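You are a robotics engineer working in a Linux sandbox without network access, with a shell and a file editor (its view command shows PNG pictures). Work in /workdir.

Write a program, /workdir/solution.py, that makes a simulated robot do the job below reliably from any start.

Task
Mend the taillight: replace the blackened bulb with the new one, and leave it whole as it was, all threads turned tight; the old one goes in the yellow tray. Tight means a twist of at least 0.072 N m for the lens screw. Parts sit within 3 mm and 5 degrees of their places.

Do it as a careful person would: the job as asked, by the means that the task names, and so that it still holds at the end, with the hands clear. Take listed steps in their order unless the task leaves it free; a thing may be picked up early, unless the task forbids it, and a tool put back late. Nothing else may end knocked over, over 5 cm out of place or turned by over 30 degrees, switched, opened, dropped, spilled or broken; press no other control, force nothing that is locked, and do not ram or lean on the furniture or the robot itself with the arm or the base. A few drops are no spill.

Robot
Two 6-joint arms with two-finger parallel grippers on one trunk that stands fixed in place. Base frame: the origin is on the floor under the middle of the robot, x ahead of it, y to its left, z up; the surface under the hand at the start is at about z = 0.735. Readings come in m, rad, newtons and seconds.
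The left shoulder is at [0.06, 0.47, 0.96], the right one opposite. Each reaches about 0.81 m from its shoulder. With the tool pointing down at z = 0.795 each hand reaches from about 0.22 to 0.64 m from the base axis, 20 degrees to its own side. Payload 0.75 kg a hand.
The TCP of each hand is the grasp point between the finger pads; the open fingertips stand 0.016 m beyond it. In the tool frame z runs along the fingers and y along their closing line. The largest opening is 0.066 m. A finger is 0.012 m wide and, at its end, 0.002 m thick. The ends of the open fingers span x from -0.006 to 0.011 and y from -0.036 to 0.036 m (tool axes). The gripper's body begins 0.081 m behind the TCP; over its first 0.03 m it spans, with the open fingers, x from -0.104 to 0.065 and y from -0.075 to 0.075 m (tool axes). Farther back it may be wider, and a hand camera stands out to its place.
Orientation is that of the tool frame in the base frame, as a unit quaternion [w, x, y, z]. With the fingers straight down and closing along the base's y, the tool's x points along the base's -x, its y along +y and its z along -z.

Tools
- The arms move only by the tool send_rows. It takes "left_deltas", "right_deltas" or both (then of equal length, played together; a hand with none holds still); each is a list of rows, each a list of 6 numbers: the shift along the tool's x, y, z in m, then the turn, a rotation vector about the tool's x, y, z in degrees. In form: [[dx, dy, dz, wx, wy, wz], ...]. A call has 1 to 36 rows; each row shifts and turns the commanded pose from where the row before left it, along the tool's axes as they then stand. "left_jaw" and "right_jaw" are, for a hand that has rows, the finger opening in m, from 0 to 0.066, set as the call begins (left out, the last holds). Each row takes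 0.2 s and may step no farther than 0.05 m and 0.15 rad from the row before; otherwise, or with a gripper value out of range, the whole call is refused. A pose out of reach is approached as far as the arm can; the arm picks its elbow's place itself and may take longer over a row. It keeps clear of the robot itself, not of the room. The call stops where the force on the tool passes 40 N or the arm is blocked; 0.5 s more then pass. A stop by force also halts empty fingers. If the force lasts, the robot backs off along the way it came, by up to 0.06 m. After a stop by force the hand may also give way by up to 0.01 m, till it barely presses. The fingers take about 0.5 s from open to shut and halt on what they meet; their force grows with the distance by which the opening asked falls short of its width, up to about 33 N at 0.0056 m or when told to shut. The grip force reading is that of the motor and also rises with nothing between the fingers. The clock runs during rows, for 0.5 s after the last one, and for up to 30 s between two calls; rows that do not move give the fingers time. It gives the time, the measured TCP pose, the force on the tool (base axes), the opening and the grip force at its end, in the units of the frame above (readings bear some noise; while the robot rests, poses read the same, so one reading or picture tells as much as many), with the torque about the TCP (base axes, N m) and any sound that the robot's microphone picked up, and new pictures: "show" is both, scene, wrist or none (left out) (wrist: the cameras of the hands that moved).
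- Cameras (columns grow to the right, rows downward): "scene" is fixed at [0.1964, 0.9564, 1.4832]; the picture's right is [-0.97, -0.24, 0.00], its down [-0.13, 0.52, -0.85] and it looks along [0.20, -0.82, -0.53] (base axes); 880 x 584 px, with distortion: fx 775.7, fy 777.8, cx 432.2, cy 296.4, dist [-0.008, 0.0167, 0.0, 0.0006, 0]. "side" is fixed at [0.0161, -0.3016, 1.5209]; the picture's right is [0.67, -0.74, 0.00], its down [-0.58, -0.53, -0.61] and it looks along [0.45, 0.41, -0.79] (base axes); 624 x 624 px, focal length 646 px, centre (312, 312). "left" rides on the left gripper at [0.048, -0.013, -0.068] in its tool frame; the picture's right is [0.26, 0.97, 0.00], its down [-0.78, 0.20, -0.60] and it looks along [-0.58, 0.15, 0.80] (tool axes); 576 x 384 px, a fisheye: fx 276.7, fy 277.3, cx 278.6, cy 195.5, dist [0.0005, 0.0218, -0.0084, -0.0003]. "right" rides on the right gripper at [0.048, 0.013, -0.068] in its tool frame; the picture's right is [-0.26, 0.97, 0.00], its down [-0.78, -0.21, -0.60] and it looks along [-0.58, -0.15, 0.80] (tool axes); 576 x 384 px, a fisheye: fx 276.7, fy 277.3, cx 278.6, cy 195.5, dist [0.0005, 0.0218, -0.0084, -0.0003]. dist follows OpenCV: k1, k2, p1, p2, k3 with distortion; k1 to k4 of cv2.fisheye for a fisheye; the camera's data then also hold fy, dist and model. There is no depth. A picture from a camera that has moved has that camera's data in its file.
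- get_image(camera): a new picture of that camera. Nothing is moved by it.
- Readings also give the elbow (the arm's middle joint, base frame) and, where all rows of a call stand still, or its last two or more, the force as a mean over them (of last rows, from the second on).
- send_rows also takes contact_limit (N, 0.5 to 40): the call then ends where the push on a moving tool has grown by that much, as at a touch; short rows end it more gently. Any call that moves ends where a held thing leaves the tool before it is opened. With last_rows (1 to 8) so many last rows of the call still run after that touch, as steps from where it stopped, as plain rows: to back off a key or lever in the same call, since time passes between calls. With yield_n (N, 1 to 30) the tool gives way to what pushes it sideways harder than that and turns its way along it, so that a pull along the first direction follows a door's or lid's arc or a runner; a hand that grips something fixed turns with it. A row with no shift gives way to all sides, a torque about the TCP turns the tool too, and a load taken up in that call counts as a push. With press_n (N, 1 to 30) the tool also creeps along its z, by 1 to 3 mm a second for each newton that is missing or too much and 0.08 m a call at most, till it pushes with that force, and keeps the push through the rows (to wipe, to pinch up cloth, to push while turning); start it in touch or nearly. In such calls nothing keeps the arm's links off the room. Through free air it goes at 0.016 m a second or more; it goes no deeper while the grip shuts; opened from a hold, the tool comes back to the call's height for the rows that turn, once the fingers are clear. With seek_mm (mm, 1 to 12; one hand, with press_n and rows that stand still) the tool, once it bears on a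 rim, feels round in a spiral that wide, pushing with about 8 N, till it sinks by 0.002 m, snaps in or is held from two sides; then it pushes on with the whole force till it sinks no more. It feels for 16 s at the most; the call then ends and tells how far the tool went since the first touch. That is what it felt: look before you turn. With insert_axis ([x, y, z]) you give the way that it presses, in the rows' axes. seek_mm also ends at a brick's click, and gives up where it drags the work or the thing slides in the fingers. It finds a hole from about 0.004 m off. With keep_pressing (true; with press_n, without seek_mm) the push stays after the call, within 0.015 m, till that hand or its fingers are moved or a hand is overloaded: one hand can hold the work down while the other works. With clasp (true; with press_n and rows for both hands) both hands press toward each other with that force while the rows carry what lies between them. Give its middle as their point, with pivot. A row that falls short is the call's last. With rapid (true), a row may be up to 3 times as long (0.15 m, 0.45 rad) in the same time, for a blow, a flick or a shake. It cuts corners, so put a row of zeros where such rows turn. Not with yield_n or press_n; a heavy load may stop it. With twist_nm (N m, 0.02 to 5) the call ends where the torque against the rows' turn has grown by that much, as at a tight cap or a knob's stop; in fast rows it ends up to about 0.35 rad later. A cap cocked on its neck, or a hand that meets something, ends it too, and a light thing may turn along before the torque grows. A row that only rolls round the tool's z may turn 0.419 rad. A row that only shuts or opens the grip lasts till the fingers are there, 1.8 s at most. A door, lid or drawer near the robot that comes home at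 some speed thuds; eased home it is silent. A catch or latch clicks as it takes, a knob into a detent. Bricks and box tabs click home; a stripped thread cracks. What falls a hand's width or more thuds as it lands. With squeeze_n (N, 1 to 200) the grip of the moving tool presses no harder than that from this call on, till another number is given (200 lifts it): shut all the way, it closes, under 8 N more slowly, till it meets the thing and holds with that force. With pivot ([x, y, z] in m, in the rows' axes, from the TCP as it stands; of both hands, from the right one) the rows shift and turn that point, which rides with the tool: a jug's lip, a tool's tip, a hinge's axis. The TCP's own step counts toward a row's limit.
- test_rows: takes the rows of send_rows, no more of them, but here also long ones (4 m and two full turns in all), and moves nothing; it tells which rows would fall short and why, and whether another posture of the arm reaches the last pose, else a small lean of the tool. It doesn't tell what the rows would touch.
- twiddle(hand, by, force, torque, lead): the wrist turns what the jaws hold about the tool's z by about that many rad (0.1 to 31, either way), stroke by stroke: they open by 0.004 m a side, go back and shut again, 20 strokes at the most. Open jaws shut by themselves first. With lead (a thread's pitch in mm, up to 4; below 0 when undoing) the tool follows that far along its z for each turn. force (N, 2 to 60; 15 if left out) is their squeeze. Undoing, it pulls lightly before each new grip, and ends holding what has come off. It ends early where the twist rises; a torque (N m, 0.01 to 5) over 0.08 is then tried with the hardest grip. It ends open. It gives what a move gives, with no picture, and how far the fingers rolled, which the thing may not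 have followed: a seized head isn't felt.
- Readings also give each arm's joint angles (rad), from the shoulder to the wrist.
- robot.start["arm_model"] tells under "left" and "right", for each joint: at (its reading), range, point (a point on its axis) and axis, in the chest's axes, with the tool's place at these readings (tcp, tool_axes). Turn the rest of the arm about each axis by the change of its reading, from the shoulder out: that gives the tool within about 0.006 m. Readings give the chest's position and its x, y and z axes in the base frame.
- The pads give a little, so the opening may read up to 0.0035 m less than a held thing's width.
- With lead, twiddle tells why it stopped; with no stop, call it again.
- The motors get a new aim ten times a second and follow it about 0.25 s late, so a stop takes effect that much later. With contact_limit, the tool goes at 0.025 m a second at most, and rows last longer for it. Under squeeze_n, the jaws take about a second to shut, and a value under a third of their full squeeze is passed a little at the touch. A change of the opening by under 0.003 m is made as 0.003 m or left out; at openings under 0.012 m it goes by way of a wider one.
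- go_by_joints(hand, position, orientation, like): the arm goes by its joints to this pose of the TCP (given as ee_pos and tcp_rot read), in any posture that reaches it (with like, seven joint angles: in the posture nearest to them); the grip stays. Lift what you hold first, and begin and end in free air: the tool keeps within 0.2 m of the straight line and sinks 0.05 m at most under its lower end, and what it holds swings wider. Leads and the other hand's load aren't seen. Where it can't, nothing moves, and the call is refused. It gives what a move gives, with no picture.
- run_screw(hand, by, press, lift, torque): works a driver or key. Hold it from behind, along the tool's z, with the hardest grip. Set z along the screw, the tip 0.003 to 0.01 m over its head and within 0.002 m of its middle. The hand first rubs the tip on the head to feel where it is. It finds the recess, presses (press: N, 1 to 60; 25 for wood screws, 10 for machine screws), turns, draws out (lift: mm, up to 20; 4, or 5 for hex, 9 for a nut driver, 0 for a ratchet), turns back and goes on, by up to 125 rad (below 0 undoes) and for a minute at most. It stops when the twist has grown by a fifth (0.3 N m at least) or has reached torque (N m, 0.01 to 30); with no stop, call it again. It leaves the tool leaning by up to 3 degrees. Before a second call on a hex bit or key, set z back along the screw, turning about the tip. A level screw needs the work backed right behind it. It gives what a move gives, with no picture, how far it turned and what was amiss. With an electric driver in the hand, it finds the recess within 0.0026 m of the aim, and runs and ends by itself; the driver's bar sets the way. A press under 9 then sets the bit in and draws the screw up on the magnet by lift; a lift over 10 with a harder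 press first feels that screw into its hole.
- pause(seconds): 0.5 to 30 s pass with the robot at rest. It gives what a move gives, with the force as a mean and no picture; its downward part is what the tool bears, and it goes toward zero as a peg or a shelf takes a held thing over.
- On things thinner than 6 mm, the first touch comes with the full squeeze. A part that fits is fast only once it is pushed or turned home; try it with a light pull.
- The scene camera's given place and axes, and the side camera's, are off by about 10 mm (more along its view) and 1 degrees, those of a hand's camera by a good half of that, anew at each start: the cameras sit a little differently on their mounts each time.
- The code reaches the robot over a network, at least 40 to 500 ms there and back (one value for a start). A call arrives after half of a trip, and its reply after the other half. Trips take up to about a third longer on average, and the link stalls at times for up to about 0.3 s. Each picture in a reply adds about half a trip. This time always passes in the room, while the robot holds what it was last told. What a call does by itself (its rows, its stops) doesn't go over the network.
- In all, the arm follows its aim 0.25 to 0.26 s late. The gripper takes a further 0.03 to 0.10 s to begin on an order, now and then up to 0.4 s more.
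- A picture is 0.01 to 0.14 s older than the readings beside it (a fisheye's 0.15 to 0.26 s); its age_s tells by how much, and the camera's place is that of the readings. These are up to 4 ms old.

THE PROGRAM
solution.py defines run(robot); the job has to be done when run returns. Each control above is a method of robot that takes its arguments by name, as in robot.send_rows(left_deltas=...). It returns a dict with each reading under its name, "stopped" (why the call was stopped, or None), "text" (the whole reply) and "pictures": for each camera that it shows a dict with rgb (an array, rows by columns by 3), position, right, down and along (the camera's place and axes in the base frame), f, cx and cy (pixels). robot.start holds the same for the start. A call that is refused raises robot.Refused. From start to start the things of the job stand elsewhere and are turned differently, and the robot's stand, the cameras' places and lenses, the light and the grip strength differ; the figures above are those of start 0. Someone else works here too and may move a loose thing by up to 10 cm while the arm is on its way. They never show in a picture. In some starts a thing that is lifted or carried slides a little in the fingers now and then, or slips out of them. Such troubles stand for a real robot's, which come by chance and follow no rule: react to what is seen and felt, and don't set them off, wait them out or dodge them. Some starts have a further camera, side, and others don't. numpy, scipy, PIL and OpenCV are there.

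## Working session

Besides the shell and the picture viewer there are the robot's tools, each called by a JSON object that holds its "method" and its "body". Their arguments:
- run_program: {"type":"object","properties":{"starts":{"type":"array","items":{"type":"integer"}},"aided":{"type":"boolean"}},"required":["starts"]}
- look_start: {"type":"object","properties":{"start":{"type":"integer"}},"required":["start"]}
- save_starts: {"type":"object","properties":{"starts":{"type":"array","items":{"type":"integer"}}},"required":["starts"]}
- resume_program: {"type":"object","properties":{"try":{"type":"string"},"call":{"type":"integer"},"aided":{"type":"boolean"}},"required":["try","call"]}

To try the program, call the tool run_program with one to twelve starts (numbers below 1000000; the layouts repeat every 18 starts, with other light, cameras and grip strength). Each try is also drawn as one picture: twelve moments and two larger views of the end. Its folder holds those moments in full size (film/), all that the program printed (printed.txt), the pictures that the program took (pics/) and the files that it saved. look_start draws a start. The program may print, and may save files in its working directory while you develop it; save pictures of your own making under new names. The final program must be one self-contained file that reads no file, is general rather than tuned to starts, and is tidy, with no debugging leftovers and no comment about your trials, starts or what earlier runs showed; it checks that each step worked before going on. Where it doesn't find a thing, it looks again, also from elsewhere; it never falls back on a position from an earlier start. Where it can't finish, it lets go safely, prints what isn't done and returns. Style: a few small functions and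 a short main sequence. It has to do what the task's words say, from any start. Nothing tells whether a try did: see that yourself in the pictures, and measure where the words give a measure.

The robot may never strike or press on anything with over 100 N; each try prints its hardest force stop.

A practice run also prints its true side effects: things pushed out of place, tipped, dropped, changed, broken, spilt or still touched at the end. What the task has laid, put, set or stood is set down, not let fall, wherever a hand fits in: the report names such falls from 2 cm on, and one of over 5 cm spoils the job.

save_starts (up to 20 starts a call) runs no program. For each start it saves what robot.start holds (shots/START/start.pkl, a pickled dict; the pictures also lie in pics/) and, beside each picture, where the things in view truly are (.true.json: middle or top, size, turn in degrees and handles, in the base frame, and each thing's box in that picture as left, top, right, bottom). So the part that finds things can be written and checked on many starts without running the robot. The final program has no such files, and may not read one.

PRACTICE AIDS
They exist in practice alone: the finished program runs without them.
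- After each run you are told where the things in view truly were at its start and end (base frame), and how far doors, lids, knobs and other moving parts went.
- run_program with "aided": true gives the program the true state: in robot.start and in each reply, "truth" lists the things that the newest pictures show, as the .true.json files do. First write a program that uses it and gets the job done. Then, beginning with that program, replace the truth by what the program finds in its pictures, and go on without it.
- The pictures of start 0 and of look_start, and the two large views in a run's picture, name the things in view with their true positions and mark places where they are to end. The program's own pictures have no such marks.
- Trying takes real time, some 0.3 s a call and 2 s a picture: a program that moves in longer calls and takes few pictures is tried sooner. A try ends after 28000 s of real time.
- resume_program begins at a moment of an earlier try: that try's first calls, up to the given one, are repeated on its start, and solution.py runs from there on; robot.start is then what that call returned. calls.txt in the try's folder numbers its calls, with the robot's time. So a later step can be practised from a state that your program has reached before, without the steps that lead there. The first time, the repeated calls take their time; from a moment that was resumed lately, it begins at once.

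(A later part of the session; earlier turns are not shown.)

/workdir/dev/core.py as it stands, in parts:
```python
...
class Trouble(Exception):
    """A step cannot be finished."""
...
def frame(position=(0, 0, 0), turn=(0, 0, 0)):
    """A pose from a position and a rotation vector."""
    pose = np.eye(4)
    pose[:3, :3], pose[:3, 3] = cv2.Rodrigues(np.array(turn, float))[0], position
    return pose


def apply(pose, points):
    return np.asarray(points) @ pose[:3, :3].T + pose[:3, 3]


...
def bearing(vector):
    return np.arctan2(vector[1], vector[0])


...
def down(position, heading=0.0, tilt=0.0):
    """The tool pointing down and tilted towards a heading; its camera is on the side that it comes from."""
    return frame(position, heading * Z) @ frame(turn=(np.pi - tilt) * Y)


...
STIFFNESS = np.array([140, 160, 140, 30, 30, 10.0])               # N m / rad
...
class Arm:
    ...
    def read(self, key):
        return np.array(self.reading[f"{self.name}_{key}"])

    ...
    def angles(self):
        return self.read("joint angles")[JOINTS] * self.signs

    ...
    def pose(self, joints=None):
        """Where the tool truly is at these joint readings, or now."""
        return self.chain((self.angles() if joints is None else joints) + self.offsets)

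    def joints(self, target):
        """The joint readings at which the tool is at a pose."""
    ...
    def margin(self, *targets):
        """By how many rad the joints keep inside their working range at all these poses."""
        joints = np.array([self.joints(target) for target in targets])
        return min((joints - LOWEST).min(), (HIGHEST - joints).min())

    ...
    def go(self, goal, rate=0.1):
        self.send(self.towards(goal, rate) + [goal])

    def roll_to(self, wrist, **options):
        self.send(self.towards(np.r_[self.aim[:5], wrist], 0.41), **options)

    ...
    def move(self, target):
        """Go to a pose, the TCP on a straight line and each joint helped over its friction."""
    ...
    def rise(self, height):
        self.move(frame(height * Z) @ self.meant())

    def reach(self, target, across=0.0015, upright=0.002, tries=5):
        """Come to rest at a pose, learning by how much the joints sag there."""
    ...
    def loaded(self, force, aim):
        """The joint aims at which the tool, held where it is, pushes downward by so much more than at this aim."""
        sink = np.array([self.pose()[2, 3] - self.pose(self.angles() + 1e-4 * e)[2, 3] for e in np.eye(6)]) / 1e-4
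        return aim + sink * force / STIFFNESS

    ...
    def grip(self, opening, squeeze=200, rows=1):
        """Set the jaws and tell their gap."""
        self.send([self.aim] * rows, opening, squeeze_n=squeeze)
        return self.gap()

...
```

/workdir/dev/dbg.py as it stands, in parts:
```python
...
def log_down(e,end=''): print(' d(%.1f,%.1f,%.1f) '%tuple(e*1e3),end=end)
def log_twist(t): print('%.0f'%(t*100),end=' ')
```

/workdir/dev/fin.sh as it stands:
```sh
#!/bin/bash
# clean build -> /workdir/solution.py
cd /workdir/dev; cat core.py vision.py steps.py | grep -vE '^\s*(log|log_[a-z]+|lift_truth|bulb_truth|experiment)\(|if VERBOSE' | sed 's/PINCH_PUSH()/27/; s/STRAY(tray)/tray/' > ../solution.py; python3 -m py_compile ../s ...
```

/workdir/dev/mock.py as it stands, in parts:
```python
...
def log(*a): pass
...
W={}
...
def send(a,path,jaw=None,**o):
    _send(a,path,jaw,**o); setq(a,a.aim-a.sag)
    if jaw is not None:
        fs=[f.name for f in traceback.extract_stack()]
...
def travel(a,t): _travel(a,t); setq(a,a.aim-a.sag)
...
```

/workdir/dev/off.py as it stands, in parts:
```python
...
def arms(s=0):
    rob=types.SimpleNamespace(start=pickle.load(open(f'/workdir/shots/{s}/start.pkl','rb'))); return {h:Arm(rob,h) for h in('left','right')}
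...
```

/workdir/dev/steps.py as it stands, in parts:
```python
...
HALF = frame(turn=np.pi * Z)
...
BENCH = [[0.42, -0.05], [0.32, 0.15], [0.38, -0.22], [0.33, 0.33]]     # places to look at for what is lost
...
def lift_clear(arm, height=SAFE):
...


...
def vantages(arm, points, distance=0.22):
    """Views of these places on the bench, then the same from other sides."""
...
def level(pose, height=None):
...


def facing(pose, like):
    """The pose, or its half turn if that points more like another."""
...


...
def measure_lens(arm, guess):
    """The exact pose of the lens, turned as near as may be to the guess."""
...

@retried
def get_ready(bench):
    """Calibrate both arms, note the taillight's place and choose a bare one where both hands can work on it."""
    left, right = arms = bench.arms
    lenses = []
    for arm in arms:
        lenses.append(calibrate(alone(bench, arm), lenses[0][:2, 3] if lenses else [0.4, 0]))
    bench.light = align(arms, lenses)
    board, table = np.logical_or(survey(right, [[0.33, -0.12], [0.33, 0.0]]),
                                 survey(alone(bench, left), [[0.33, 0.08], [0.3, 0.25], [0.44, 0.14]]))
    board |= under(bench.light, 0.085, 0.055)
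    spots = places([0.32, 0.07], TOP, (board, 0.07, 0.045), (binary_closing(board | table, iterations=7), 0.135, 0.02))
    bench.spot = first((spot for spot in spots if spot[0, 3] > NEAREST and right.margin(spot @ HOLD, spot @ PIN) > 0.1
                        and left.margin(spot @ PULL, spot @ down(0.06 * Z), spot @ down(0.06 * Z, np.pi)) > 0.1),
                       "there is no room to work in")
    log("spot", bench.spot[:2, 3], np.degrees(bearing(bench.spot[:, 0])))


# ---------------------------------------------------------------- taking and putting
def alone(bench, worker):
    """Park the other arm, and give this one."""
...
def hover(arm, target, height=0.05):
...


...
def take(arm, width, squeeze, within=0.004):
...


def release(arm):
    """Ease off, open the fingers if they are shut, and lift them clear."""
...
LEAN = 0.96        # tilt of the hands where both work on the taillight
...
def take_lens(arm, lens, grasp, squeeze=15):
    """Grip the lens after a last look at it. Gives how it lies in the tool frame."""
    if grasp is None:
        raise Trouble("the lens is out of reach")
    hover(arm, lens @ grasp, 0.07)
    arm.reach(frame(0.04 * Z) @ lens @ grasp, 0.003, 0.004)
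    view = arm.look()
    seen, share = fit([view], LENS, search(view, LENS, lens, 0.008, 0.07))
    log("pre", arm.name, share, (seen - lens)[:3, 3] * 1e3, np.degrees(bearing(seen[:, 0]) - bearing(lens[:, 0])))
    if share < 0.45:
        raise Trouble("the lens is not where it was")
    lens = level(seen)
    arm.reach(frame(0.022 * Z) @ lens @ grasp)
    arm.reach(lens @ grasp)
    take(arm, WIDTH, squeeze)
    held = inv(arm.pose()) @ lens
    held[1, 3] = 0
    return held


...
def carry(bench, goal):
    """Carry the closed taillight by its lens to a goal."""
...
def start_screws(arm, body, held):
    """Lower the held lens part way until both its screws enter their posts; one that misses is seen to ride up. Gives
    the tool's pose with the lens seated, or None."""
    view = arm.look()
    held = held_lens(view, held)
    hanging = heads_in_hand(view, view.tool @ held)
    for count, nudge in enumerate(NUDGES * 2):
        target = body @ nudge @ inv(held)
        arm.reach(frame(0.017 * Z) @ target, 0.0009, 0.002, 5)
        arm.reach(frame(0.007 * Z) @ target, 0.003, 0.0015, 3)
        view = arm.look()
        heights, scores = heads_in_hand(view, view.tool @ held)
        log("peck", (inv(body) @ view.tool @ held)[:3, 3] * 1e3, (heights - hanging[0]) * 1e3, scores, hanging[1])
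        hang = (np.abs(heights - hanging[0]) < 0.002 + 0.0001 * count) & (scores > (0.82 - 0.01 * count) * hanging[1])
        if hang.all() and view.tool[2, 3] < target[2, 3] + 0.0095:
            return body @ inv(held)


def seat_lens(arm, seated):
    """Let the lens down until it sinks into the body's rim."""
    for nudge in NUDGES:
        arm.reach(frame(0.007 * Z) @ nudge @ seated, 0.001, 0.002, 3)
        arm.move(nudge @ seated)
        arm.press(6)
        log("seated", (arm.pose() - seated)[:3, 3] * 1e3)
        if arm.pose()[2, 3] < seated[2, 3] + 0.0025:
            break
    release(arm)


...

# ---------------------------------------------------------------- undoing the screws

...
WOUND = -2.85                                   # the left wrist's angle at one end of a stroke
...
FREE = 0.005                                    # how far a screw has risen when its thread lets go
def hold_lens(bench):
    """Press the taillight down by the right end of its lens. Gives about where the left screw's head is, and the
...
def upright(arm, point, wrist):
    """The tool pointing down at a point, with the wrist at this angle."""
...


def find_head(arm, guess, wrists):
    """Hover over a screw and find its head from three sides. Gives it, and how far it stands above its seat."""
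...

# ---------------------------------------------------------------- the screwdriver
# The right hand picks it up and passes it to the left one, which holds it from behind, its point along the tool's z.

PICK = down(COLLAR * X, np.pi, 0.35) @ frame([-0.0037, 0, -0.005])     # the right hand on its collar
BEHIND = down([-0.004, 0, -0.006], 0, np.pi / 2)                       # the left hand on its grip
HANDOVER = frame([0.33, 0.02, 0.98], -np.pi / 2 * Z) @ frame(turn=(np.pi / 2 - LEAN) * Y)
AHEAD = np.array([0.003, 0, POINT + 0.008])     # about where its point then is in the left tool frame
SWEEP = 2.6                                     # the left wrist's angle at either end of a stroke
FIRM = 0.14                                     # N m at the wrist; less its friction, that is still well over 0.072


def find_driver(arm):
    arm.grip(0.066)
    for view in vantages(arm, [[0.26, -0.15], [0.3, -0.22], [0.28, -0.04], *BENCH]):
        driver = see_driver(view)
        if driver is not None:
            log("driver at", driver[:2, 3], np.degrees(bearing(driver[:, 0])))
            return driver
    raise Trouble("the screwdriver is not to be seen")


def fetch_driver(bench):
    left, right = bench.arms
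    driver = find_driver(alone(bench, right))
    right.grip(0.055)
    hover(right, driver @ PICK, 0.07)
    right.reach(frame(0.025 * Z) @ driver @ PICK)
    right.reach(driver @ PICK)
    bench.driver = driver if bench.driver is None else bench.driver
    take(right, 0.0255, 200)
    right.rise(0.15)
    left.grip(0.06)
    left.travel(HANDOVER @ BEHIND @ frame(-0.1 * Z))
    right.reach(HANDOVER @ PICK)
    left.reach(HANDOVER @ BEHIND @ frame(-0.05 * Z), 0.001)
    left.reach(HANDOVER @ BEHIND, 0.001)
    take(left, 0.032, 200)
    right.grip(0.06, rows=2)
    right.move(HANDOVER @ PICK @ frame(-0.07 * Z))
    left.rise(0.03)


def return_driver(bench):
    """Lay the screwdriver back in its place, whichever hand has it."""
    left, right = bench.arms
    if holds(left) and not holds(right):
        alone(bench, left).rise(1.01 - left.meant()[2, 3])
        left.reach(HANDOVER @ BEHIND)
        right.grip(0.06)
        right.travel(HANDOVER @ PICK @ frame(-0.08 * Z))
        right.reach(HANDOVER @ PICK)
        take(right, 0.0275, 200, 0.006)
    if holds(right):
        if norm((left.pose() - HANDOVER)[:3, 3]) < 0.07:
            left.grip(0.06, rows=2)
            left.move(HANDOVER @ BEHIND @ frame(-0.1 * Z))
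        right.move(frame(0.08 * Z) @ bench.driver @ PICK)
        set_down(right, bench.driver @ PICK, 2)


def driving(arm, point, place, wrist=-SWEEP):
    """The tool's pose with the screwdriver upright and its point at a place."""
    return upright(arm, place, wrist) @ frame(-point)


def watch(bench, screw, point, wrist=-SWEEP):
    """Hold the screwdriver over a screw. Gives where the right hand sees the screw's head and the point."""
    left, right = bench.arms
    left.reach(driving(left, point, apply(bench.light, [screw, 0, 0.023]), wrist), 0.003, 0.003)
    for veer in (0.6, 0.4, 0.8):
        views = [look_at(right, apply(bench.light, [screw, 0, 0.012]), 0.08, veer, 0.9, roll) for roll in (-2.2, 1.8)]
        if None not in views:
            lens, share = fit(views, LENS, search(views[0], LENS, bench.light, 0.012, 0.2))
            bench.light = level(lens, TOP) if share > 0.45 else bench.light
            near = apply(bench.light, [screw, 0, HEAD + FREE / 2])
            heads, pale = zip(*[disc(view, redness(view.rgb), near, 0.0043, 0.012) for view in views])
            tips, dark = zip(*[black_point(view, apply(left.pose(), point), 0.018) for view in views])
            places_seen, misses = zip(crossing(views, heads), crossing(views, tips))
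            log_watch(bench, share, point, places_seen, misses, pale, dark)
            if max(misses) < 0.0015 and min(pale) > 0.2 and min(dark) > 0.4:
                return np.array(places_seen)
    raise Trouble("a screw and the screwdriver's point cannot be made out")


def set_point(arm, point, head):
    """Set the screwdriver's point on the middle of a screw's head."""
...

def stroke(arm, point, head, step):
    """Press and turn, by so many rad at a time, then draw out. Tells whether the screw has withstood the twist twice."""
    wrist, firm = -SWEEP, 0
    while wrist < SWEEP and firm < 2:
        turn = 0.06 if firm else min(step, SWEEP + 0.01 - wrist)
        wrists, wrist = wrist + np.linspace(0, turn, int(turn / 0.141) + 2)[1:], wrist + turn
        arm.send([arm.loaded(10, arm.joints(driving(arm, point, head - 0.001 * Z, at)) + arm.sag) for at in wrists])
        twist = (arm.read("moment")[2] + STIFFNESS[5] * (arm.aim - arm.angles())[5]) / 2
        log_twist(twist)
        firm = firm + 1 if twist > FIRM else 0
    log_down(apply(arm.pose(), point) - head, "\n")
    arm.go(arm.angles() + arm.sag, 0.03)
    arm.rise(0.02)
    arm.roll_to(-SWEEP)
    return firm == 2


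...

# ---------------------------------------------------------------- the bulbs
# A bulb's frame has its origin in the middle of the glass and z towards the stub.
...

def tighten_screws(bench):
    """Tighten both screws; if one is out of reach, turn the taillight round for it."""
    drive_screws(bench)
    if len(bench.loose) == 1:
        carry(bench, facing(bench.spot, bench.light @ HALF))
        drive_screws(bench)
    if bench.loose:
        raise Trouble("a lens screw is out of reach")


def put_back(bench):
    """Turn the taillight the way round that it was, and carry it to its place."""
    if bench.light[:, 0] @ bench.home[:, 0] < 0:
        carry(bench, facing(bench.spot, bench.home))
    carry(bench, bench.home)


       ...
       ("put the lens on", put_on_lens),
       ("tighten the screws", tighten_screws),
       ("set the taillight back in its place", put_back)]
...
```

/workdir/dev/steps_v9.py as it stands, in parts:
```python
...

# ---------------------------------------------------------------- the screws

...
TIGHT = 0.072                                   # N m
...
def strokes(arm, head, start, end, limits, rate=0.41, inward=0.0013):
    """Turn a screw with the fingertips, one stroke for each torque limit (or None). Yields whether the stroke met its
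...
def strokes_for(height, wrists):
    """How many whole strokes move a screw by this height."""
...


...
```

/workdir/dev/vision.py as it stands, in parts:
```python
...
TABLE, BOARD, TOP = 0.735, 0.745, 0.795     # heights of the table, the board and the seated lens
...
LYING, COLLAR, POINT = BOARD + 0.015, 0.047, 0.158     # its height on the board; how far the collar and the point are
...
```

View /workdir/view/a.png

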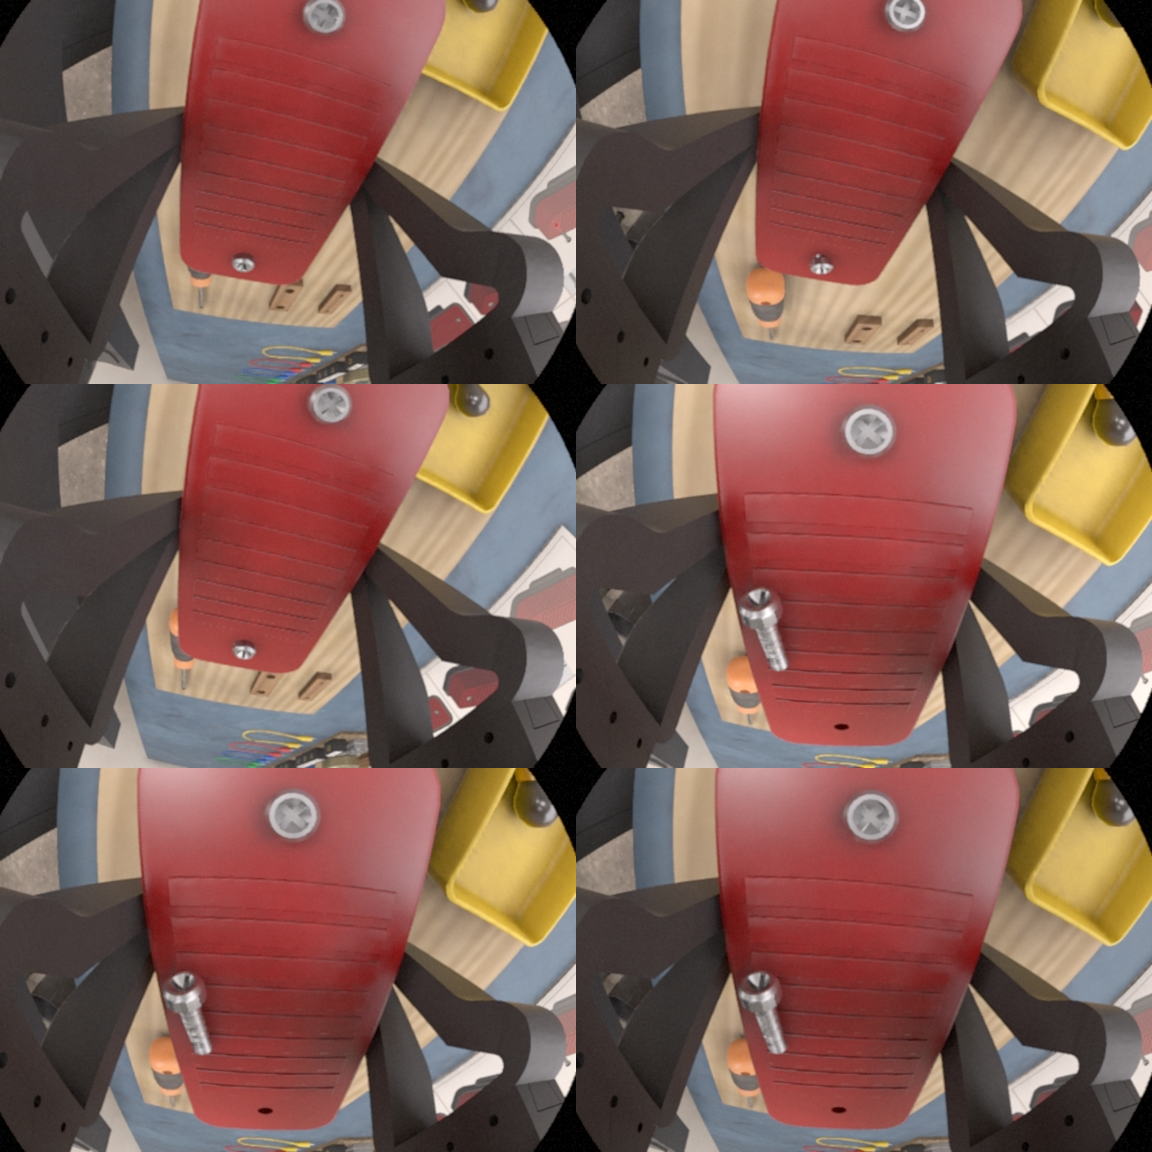

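```bash
cd /workdir/dev; grep -h "^peck" ../runs/06[12]_*/printed.txt | grep -v "0.7006 0.5899" | cut -c1-120 | head -40; python3 - <<'E'
import re
s=open('steps.py').read(); old=open('steps_v9.py').read()
def between(t,a,b): i=t.index(a); return t[i:t.index(b,i)]
fingers=between(old,'# ---------------------------------------------------------------- the screws','@retried\ndef tighten_screw')
fingers+='''@retried
def run_in_screw(bench):
    """Run the left screw in, then work it on with short strokes as far as the fingers can."""
    (left, right), (head, wrists), short = bench.arms, hold_lens(bench), []
    for _ in range(12):
        head, risen = find_head(left, head, wrists)
        if risen > (0.002 if short else 0.001):
            any(strokes(left, head, *wrists, [None] * (strokes_for(min(risen, FREE), wrists) - 1) + [TIGHT] * 9))
        else:
            short += strokes(left, head, WOUND, WOUND + 1, [None] * 9, 0.1, 0.003)
        release(left)
        if len(short) >= 15:
            lift_clear(left)
            return release(right)
    raise Trouble("a lens screw does not go in")


'''
s=s.replace(between(s,'# ---------------------------------------------------------------- undoing the screws','# ---------------------------------------------------------------- the screwdriver'),fingers)
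driver='''# ---------------------------------------------------------------- the screwdriver
# The right hand picks it up and passes it to the left one, which holds it from behind, its point along the tool's z.

PICK = down(COLLAR * X, np.pi, 0.35) @ frame([-0.0037, 0, -0.005])     # the right hand on its collar
BEHIND = down([-0.004, 0, -0.006], 0, np.pi / 2)                       # the left hand on its grip
HANDOVER = frame([0.33, 0.02, 0.98], -np.pi / 2 * Z) @ frame(turn=(np.pi / 2 - LEAN) * Y)
AHEAD = np.array([0.003, 0, POINT + 0.008])     # about where its point then is in the left tool frame
BEGIN = -2.6                                    # the left wrist's angle at the start of a twist
FIRM = TIGHT + 0.04                             # N m at the wrist, which has some friction of its own


def find_driver(arm):
    """The screwdriver's pose, rolled so that a hand on it leans clear of the robot's stand."""
    arm.grip(0.066)
    for view in vantages(arm, [[0.26, -0.15], [0.3, -0.22], [0.28, -0.04], *BENCH]):
        driver = see_driver(view)
        if driver is not None:
            log("driver at", driver[:2, 3], np.degrees(bearing(driver[:, 0])))
            return driver @ frame(turn=np.clip(12 * (0.262 - driver[0, 3]), 0, 0.35) * driver[1, 0] * X)
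    raise Trouble("the screwdriver is not to be seen")


def pick_driver(bench):
    right = alone(bench, bench.arms[1])
    driver = find_driver(right)
    bench.driver = driver if bench.driver is None else bench.driver
    right.grip(0.05)
    hover(right, driver @ PICK, 0.07)
    right.reach(frame(0.025 * Z) @ driver @ PICK)
    right.reach(driver @ PICK, upright=0.004)
    take(right, 0.0255, 200)
    right.rise(0.15)


def hand_over(bench):
    left, right = bench.arms
    left.grip(0.06)
    left.travel(HANDOVER @ BEHIND @ frame(-0.1 * Z))
    right.reach(HANDOVER @ PICK)
    left.reach(HANDOVER @ BEHIND @ frame(-0.05 * Z), 0.001)
    left.reach(HANDOVER @ BEHIND, 0.001)
    take(left, 0.032, 200)
    right.grip(0.06, rows=2)
    right.move(HANDOVER @ PICK @ frame(-0.07 * Z))
    left.rise(0.03)


'''+between(s,'def return_driver','def driving')+'''def driving(arm, point, place, wrist=BEGIN):
    """The tool's pose with the screwdriver upright and its point at a place."""
    return upright(arm, place, wrist) @ frame(-point)


'''+between(s,'def watch','def stroke(').replace('-SWEEP','BEGIN')+'''def twist(arm, point, head):
    """Press and turn in small steps until the torque stays high, then draw out. Gives the torque that was withstood."""
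    excess, withstood = 0, 0
    for wrist in BEGIN + np.arange(0.14, 2.5, 0.14):
        arm.send([arm.loaded(10, arm.joints(driving(arm, point, head - 0.001 * Z, wrist)) + arm.sag)])
        torque = (arm.read("moment")[2] + STIFFNESS[5] * (arm.aim - arm.angles())[5]) / 2
        log_twist(torque)
        excess = max(excess + torque - FIRM, 0)
        if excess > 0.1:
            withstood = torque * (norm((apply(arm.pose(), point) - head)[:2]) < 0.004)
            break
    log_down(apply(arm.pose(), point) - head, "\\n")
    arm.go(arm.angles() + arm.sag, 0.03)
    arm.rise(0.02)
    arm.roll_to(BEGIN)
    return withstood


def drive_screw(bench, screw):
    """Tighten a screw. Two sights of the point, half a turn apart, tell by how much the arms disagree."""
    left, points = alone(bench, bench.arms[0]), []
    for wrist in (BEGIN + np.pi, BEGIN):
        seen = watch(bench, screw, AHEAD, wrist)
        points.append(apply(inv(left.pose()), seen[1]))
    shift = seen[1] - apply(left.pose(), np.mean(points, axis=0))
    log("shift", shift * 1e3)
    for _ in range(7):
        head, tip = seen - shift
        point = apply(inv(left.pose()), tip)
        if norm(point[:2]) > 0.02:
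            raise Trouble("the screwdriver has slipped in the fingers")
        set_point(left, point, head)
        torque = twist(left, point, head)
        if torque > FIRM:
            return print(f"A lens screw withstands {torque:.2f} N m at the wrist.")
        seen = watch(bench, screw, point)
    raise Trouble("a lens screw does not get tight")


@retried
def drive_screws(bench):
    """Fetch the screwdriver, tighten the screws that still need it and are within its reach, and lay it back."""
    left, right = bench.arms
    bench.light = level(measure_lens(alone(bench, right), bench.light), TOP)
    screws = [x for x in bench.loose if left.margin(driving(left, AHEAD, apply(bench.light, [x, 0, 0.03]))) > 0.15]
    try:
        pick_driver(bench)
        if screws:
            hand_over(bench)
        for screw in sorted(screws, key=lambda x: -x * bench.light[1, 0]):
            drive_screw(bench, screw)
            bench.loose.remove(screw)
    finally:
        return_driver(bench)
    driver = find_driver(right)
    if norm((driver - bench.driver)[:2, 3]) > 0.03 or driver[:, 0] @ bench.driver[:, 0] < np.cos(0.35):
        raise Trouble("the screwdriver is not in its place")


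'''
s=s.replace(between(s,'# ---------------------------------------------------------------- the screwdriver','# ---------------------------------------------------------------- the bulbs'),driver)
s=s.replace(between(s,'def tighten_screws','def put_back'),'''def turn_round(bench):
    carry(bench, facing(bench.spot, bench.light @ HALF))


def run_in_screws(bench):
    """Run both screws in by hand, each in its turn at the left end."""
    run_in_screw(bench)
    turn_round(bench)
    run_in_screw(bench)


def tighten_screws(bench):
    """Finish both screws with the screwdriver; without it, they stay as tight as the fingers have made them."""
    try:
        drive_screws(bench)
        if len(bench.loose) == 1:
            turn_round(bench)
            drive_screws(bench)
    except Trouble as trouble:
        print(f"{trouble}. Not done: the screwdriver may be out of its place")
    if bench.loose:
        print(f"Not done: {len(bench.loose)} of the screws had no twist with the screwdriver")


''')
s=s.replace('''    if bench.light[:, 0] @ bench.home[:, 0] < 0:
        carry(bench, facing(bench.spot, bench.home))''','''    if bench.light[:, 0] @ bench.home[:, 0] < 0:
        carry(bench, facing(bench.spot, bench.home))''')
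s=s.replace('''       ("tighten the screws", tighten_screws),''','''       ("run the screws in", run_in_screws),
       ("tighten them", tighten_screws),''')
s=s.replace('''            return body @ inv(held)

''','''            return body @ inv(held)
        if (scores < 0.55 * hanging[1]).all():     # the lens has moved in the fingers
            return None

''')
s=s.replace("seated[2, 3] + 0.0025","seated[2, 3] + 0.0018").replace('''    if share < 0.45:
        raise Trouble("the lens is not where''','''    if share < 0.42:
        raise Trouble("the lens is not where''')
open('steps.py','w').write(s)
E
grep -n "SWEEP\|unwind\|fetch_driver" steps.py mock.py; cat mock.py
```

```text
peck [-0.4308 -0.2109  6.0844] [-0.1682  0.3636] [0.4033 0.5446] [0.4207 0.5458]
peck [-0.0046  0.3506  8.1412] [0.1156 0.8034] [0.5847 0.6137] [0.6135 0.6012]
peck [-1.6449 -0.1078  5.8572] [-0.485   0.7516] [0.75   0.5747] [0.75   0.5812]
peck [-0.7729 -0.2075  6.9409] [0.7387 0.3202] [0.75   0.5586] [0.75   0.5753]
peck [-1.2636 -0.1712  6.1919] [-0.5899  0.02  ] [0.75   0.5402] [0.75   0.5669]
peck [-1.3091 -0.9103  6.0916] [-0.4762 -0.2161] [0.6005 0.5351] [0.615  0.5847]
peck [-0.1811 -1.0604  6.0477] [-0.5954  0.308 ] [0.673  0.5446] [0.6694 0.5615]
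peck [-0.3544 -0.3388  6.0456] [0.0311 0.3217] [0.7485 0.5588] [0.7187 0.6078]
peck [-0.5624  0.9962  7.4039] [0.415  0.2851] [0.5447 0.5603] [0.5374 0.6027]
peck [-1.2726 -0.9506  7.1959] [-0.388  0.05 ] [0.75   0.5623] [0.75   0.6129]
peck [-0.0666 -0.0441  5.8242] [-0.5231  0.4   ] [0.6845 0.5683] [0.6464 0.6054]
peck [ 0.2981 -0.5665  6.2207] [0.1669 0.6957] [0.7499 0.5839] [0.75   0.5888]
mock.py:34:        a.reading[a.name+'_finger_gap']=jaw or (0.008 if 'unwind' in fs else (0.032 if a.name=='left' else 0.0255) if 'drive_screws' in fs else WIDTH if 'take_lens' in fs else 0.022)
import sys,pickle,types,io,contextlib,traceback
import os
for f in('core','vision','steps',*os.environ.get('T','').split()): exec(open(f'/workdir/dev/{f}.py').read())
from plan import things as TH
np.set_printoptions(precision=3,suppress=True,linewidth=200)
TRIES=1; VERBOSE=False
def log(*a): pass
def st(*a): pass
def things(*a): return ''
log_watch=log_down=log_twist=screw_truth=log_ease=log_stroke=bulb_truth=side_look=lift_truth=experiment=things
def PINCH_PUSH(): return 21
def held_bulb(v,b): return b
def heads_in_hand(v,l):
    W['h']=W.get('h',0)+1; return np.array([[0.005*(W['h'] in(2,3)),0],[1,1.]])
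def screws_astray(a,l): close_views(a,l[:3,3],0.1); return False
W={}
def setq(a,q):
    r=dict(a.reading); j=np.zeros(7); j[JOINTS]=q*a.signs; r[a.name+'_joint angles']=j; r['clock']=W['t']; W['s']=W.get('s',0)+(W.get('last',0)>2>q[5] and a.name=='left'); W['last']=q[5] if a.name=='left' else W.get('last',0); r[a.name+'_moment']=[0,0,0.4*(W['s']%3==2 and q[5]>0)]; r['stopped']=W.pop('stop',None); a.reading=r
_send=Arm.send
def call(a,control,**k):
    rows=k.get(a.name+'_deltas')
    if 'twist_nm' in k: W['stop']='torque'
    if rows:
        for r in rows:
            roll=norm(r[:5])<1e-6
            assert norm(r[:3])<=0.05 and np.radians(norm(r[3:]))<=(0.419 if roll else 0.15),('row',r)
        W['t']+=0.2*len(rows)+0.75
    else: W['t']+=2.3; a.reading=dict(a.reading,text='')
Arm.call=call
def send(a,path,jaw=None,**o):
    _send(a,path,jaw,**o); setq(a,a.aim-a.sag)
    if jaw is not None:
        fs=[f.name for f in traceback.extract_stack()]
        a.reading[a.name+'_finger_gap']=jaw or (0.008 if 'unwind' in fs else (0.032 if a.name=='left' else 0.0255) if 'drive_screws' in fs else WIDTH if 'take_lens' in fs else 0.022)
Arm.send=send
_travel=Arm.travel
def travel(a,t): _travel(a,t); setq(a,a.aim-a.sag)
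Arm.travel=travel
def look(a): a.send([a.aim]*2); return types.SimpleNamespace(tool=a.pose(),rgb=np.ones((2,2,3)))
Arm.look=look
def P(t,z): return frame([*t['centre'][:2],z],np.radians(t['yaw'])*Z)
def calibrate(a,g):
    W['t']+=60; a.travel(down([0.3,0.1*a.side,0.9])); return P(T['red tail lens'],TOP)
def measure_lens(a,g): close_views(a,g[:3,3]); return level(g)
def measure_body(a,g): return g,close_views(a,g[:3,3]-0.02*Z)
def fit(v,s,p,*a,**k): return p,1
def survey(a,pts):
    list(islice(vantages(a,pts),len(pts)+2))
    board=under(P(T['taillight parts board'],0),0.275,0.135); table=~under(P(T['taillight parts board'],0),0.285,0.145)&(MAP[...,0]>0.2)&(MAP[...,0]<0.5)
    for n,t in T.items():
        if n in('yellow tray','orange cross screwdriver','new bulb'): board&=~under(P(t,0),t['size'][0]/2+0.012,t['size'][1]/2+0.012)
    b=P(T['taillight parts board'],0); board&=apply(inv(b),MAP)[...,0]<0.05
    return board,table
def disc(*a): return Z,1
def search(v,s,p,*a): return p
def see_tray(v): return None
def push_home(a,m):
    a.heard.append('snap'); release(a)
def socket_is_empty(a,b):
    measure_body(alone(b,a),b.light); W['e']=W.get('e',0)+1; return W['e']==2
def crossing(v,r):
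    L=sys._getframe(1).f_locals
    if 'watch'==sys._getframe(1).f_code.co_name:
        W['d']=W.get('d',0)+1; return (L['near']-0.002*Z if W['d']%2 else apply(L['left'].pose(),[0.004,0.006,0.167])),0
    W['n']=W.get('n',0)+1; p=sys._getframe(1).f_locals['point']; fs=[f.name for f in traceback.extract_stack()]
    return p+(-0.002+[0.004,0][(W['n']+('tighten_screw' in fs))%2])*Z,0
def find_tray(a,g): next(vantages(a,[[0.38,0.17]])); return np.r_[T['yellow tray']['centre'][:2],0.749]
STUBS={0:140,2:15,3:-145,5:15,7:-110,9:-90,11:-92,13:0,14:15,15:125,16:147,17:135,1:-20,6:-135}
def STRAY(t): return t
def find_bulb(a,*k):
    g=np.r_[T['new bulb']['centre'][:2],BOARD+GLASS]; close_views(a,g,rolls=(-1.5,0.3,2.1)); h=np.radians(STUBS.get(S,0))
    return frame(g)@swing(Z,np.array([np.cos(h)*.978,np.sin(h)*.978,-.208]))
def see_driver(v): W['f']=W.get('f',0)+1; t=T['orange cross screwdriver']; return frame(t['handles'][0],np.radians(t['yaw'])*Z)
def black_point(*a): return Z,1
LOG=[{}]
def truth(a): return []
def tr(*a,**k): return []
def say(a): pass
def begin(robot): return SimpleNamespace(arms=[Arm(robot,'left'),Arm(robot,'right')],home=None)
def save(): pass
for S in map(int,sys.argv[1:]) if sys.argv[1:] else range(18):
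    T=TH(S); W.clear(); W['t']=0
    rob=types.SimpleNamespace(start=pickle.load(open(f'/workdir/shots/{S}/start.pkl','rb')),send_rows=None,go_by_joints=None,run_screw=None,Refused=KeyError)
    o=io.StringIO()
    try:
        with contextlib.redirect_stdout(o): run(rob)
    except Exception: traceback.print_exc()
    L=o.getvalue().split('\n'); print(S,round(W['t']),[l for l in L if l.startswith(('spot','Stopped')) or ': the' in l or ': a ' in l], W.get('f'))
    if sys.argv[1:]: print([l for l in L if l.startswith('==')])
```

```bash
cd /workdir/dev; python3 - <<'E'
s=open('steps.py').read()
def between(t,a,b): i=t.index(a); return t[i:t.index(b,i)]
s=s.replace("np.clip(12 * (0.262 - driver[0, 3]), 0, 0.35)","np.clip(8 * (0.275 - driver[0, 3]), 0, 0.3)")
s=s.replace('''    right.reach(driver @ PICK, upright=0.004)
''','''    right.reach(frame(0.005 * Z) @ driver @ PICK)
    right.move(driver @ PICK)
''')
s=s.replace(between(s,'def tighten_screws','def put_back'),'''def tighten_screws(bench):
    """Finish both screws with the screwdriver; without it, they stay as tight as the fingers have made them."""
    try:
        drive_screws(bench)
        if len(bench.loose) == 1:
            turn_round(bench)
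            drive_screws(bench)
        if bench.loose:
            raise Trouble("a lens screw is out of reach")
    except Trouble as trouble:
        print(f"Stopped: {trouble}. Not done:", "a screw's last twist" if bench.loose else "put the screwdriver back")


''')
open('steps.py','w').write(s)
m=open('mock.py').read()
m=m.replace("'unwind' in fs","'strokes' in fs").replace("'tighten_screw' in fs","'run_in_screw' in fs").replace("W['s']%3==2 and q[5]>0","W['s']%2==0 or q[5]>-1.0")
open('mock.py','w').write(m)
E
time python3 mock.py 2>&1 | cut -c1-250; ./fin.sh; python3 - <<'E'
import ast,re
src=open('/workdir/solution.py').read(); t=ast.parse(src)
names=[n.name for n in ast.walk(t) if isinstance(n,(ast.FunctionDef,ast.ClassDef))]+[x.id for n in t.body if isinstance(n,ast.Assign) for g in n.targets for x in ast.walk(g) if isinstance(x,ast.Name)]
print([n for n in names if len(re.findall(r'\b'+n+r'\b',src))<2], max(map(len,src.split('\n'))))
import builtins,symtable
def und(tb,glob):
    for s in tb.get_symbols():
        if s.is_global() and s.is_referenced() and s.get_name() not in glob and not hasattr(builtins,s.get_name()): print('undefined',s.get_name(),tb.get_name())
    for c in tb.get_children(): und(c,glob)
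tb=symtable.symtable(src,'s','exec'); und(tb,{s.get_name() for s in tb.get_symbols() if s.is_assigned() or s.is_imported() or s.is_namespace()})
print(len(names),[n for n in set(x.name for x in t.body if isinstance(x,ast.FunctionDef)) if sum(isinstance(x,ast.FunctionDef) and x.name==n for x in t.body)>1])
E
```

```text
0 2097 ['drive_screws: a lens screw does not get tight', "Stopped: drive_screws failed 1 times. Not done: a screw's last twist"] 1
1 2088 ['drive_screws: a lens screw does not get tight', "Stopped: drive_screws failed 1 times. Not done: a screw's last twist"] 1
2 2100 ['drive_screws: a lens screw does not get tight', "Stopped: drive_screws failed 1 times. Not done: a screw's last twist"] 1
3 2114 ['drive_screws: a lens screw does not get tight', "Stopped: drive_screws failed 1 times. Not done: a screw's last twist"] 1
4 2111 ['drive_screws: a lens screw does not get tight', "Stopped: drive_screws failed 1 times. Not done: a screw's last twist"] 1
5 2105 ['drive_screws: a lens screw does not get tight', "Stopped: drive_screws failed 1 times. Not done: a screw's last twist"] 1
6 2134 ['drive_screws: a lens screw does not get tight', "Stopped: drive_screws failed 1 times. Not done: a screw's last twist"] 1
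7 2110 ['drive_screws: a lens screw does not get tight', "Stopped: drive_screws failed 1 times. Not done: a screw's last twist"] 1
8 2106 ['drive_screws: a lens screw does not get tight', "Stopped: drive_screws failed 1 times. Not done: a screw's last twist"] 1
9 2112 ['drive_screws: a lens screw does not get tight', "Stopped: drive_screws failed 1 times. Not done: a screw's last twist"] 1
10 2102 ['drive_screws: a lens screw does not get tight', "Stopped: drive_screws failed 1 times. Not done: a screw's last twist"] 1
11 2109 ['drive_screws: a lens screw does not get tight', "Stopped: drive_screws failed 1 times. Not done: a screw's last twist"] 1
12 2103 ['drive_screws: a lens screw does not get tight', "Stopped: drive_screws failed 1 times. Not done: a screw's last twist"] 1
13 2076 ['drive_screws: a lens screw does not get tight', "Stopped: drive_screws failed 1 times. Not done: a screw's last twist"] 1
14 2082 ['drive_screws: a lens screw does not get tight', "Stopped: drive_screws failed 1 times. Not done: a screw's last twist"] 1
15 167 ['get_ready: there is no room to work in', 'Stopped: get_ready failed 1 times. Not done: find the taillight; take the lens off; put the old bulb in the tray; put the new bulb in; press it home; put the lens on; run the screws in; tighten them;
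16 2109 ['drive_screws: a lens screw does not get tight', "Stopped: drive_screws failed 1 times. Not done: a screw's last twist"] 1
17 2093 ['drive_screws: a lens screw does not get tight', "Stopped: drive_screws failed 1 times. Not done: a screw's last twist"] 1
1644 ../solution.py
[] 136
225 []
real	0m34.912s
user	0m31.878s
sys	0m2.694s
```

```bash
cd /workdir/dev; cat > t24.py <<'E'
def log_down(e,end=''): sys.stderr.write(str((e*1e3).round(1)))
E
sed -i 's/^log_watch=log_down=log_twist=/log_down=globals().get("log_down",things); log_watch=log_twist=/' mock.py; T=t24 python3 mock.py 0 2>&1 | cut -c1-300 | head -3
```

```text
[ 0.  0. -1.][ -7.8   9.4 -16.9][ 0.  0. -1.][ -7.8   9.4 -16.9][-0. -0. -1.][ -7.8   9.4 -16.9][ 0.  0. -1.][ -7.8   9.4 -16.9][-0. -0. -1.][ -7.8   9.4 -16.9][ 0.  0. -1.][ -7.8   9.4 -16.9][-0. -0. -1.][ -7.8   9.4 -16.9]0 2097 ['drive_screws: a lens screw does not get tight', "Stopped: drive_scr
[]
```

```bash
cd /workdir/dev; cat > t24.py <<'E'
_twist=twist
def twist(a,p,h): _twist(a,p,h); W['tw']=W.get('tw',0)+1; return 0.2*(W['tw']%2==0)
E
(T=t24 python3 mock.py 0 9 10 & T=t24 python3 mock.py 11 12 13 & T=t24 python3 mock.py 14 16 17; wait) 2>&1 | grep -v '^\[\]' | cut -c1-200; ./fin.sh; grep -nE "\blog|VERBOSE|truth|STRAY|PINCH_PUSH|open\(|pickle" ../solution.py
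```

```text
0 2064 [] 2
9 2078 [] 2
10 2278 [] 4
14 2047 [] 2
16 2075 [] 2
17 2061 [] 2
11 2073 [] 2
12 2070 [] 2
13 2044 [] 2
1644 ../solution.py
349:        slopes = view.slopes(np.log(view.rgb.max(2, keepdims=True) + 10))[:, :, 0]
431:    return np.log(rgb.max(-1) + 8)
436:    return np.log(rgb + 8) @ [1, -2, 1]
509:        colours = gaussian_filter(view.plan(np.log(view.rgb + 8), BOARD), (1, 1, 0))
542:    return np.log(rgb.min(-1) + 8)
547:    return np.log(rgb + 8) @ [-0.75, 0, 0.5]
601:    red, green, blue = np.log(view.rgb + 8).transpose(2, 0, 1)
851:    board, table = np.logical_or(survey(right, [[0.33, -0.12], [0.33, 0.0]]),
```

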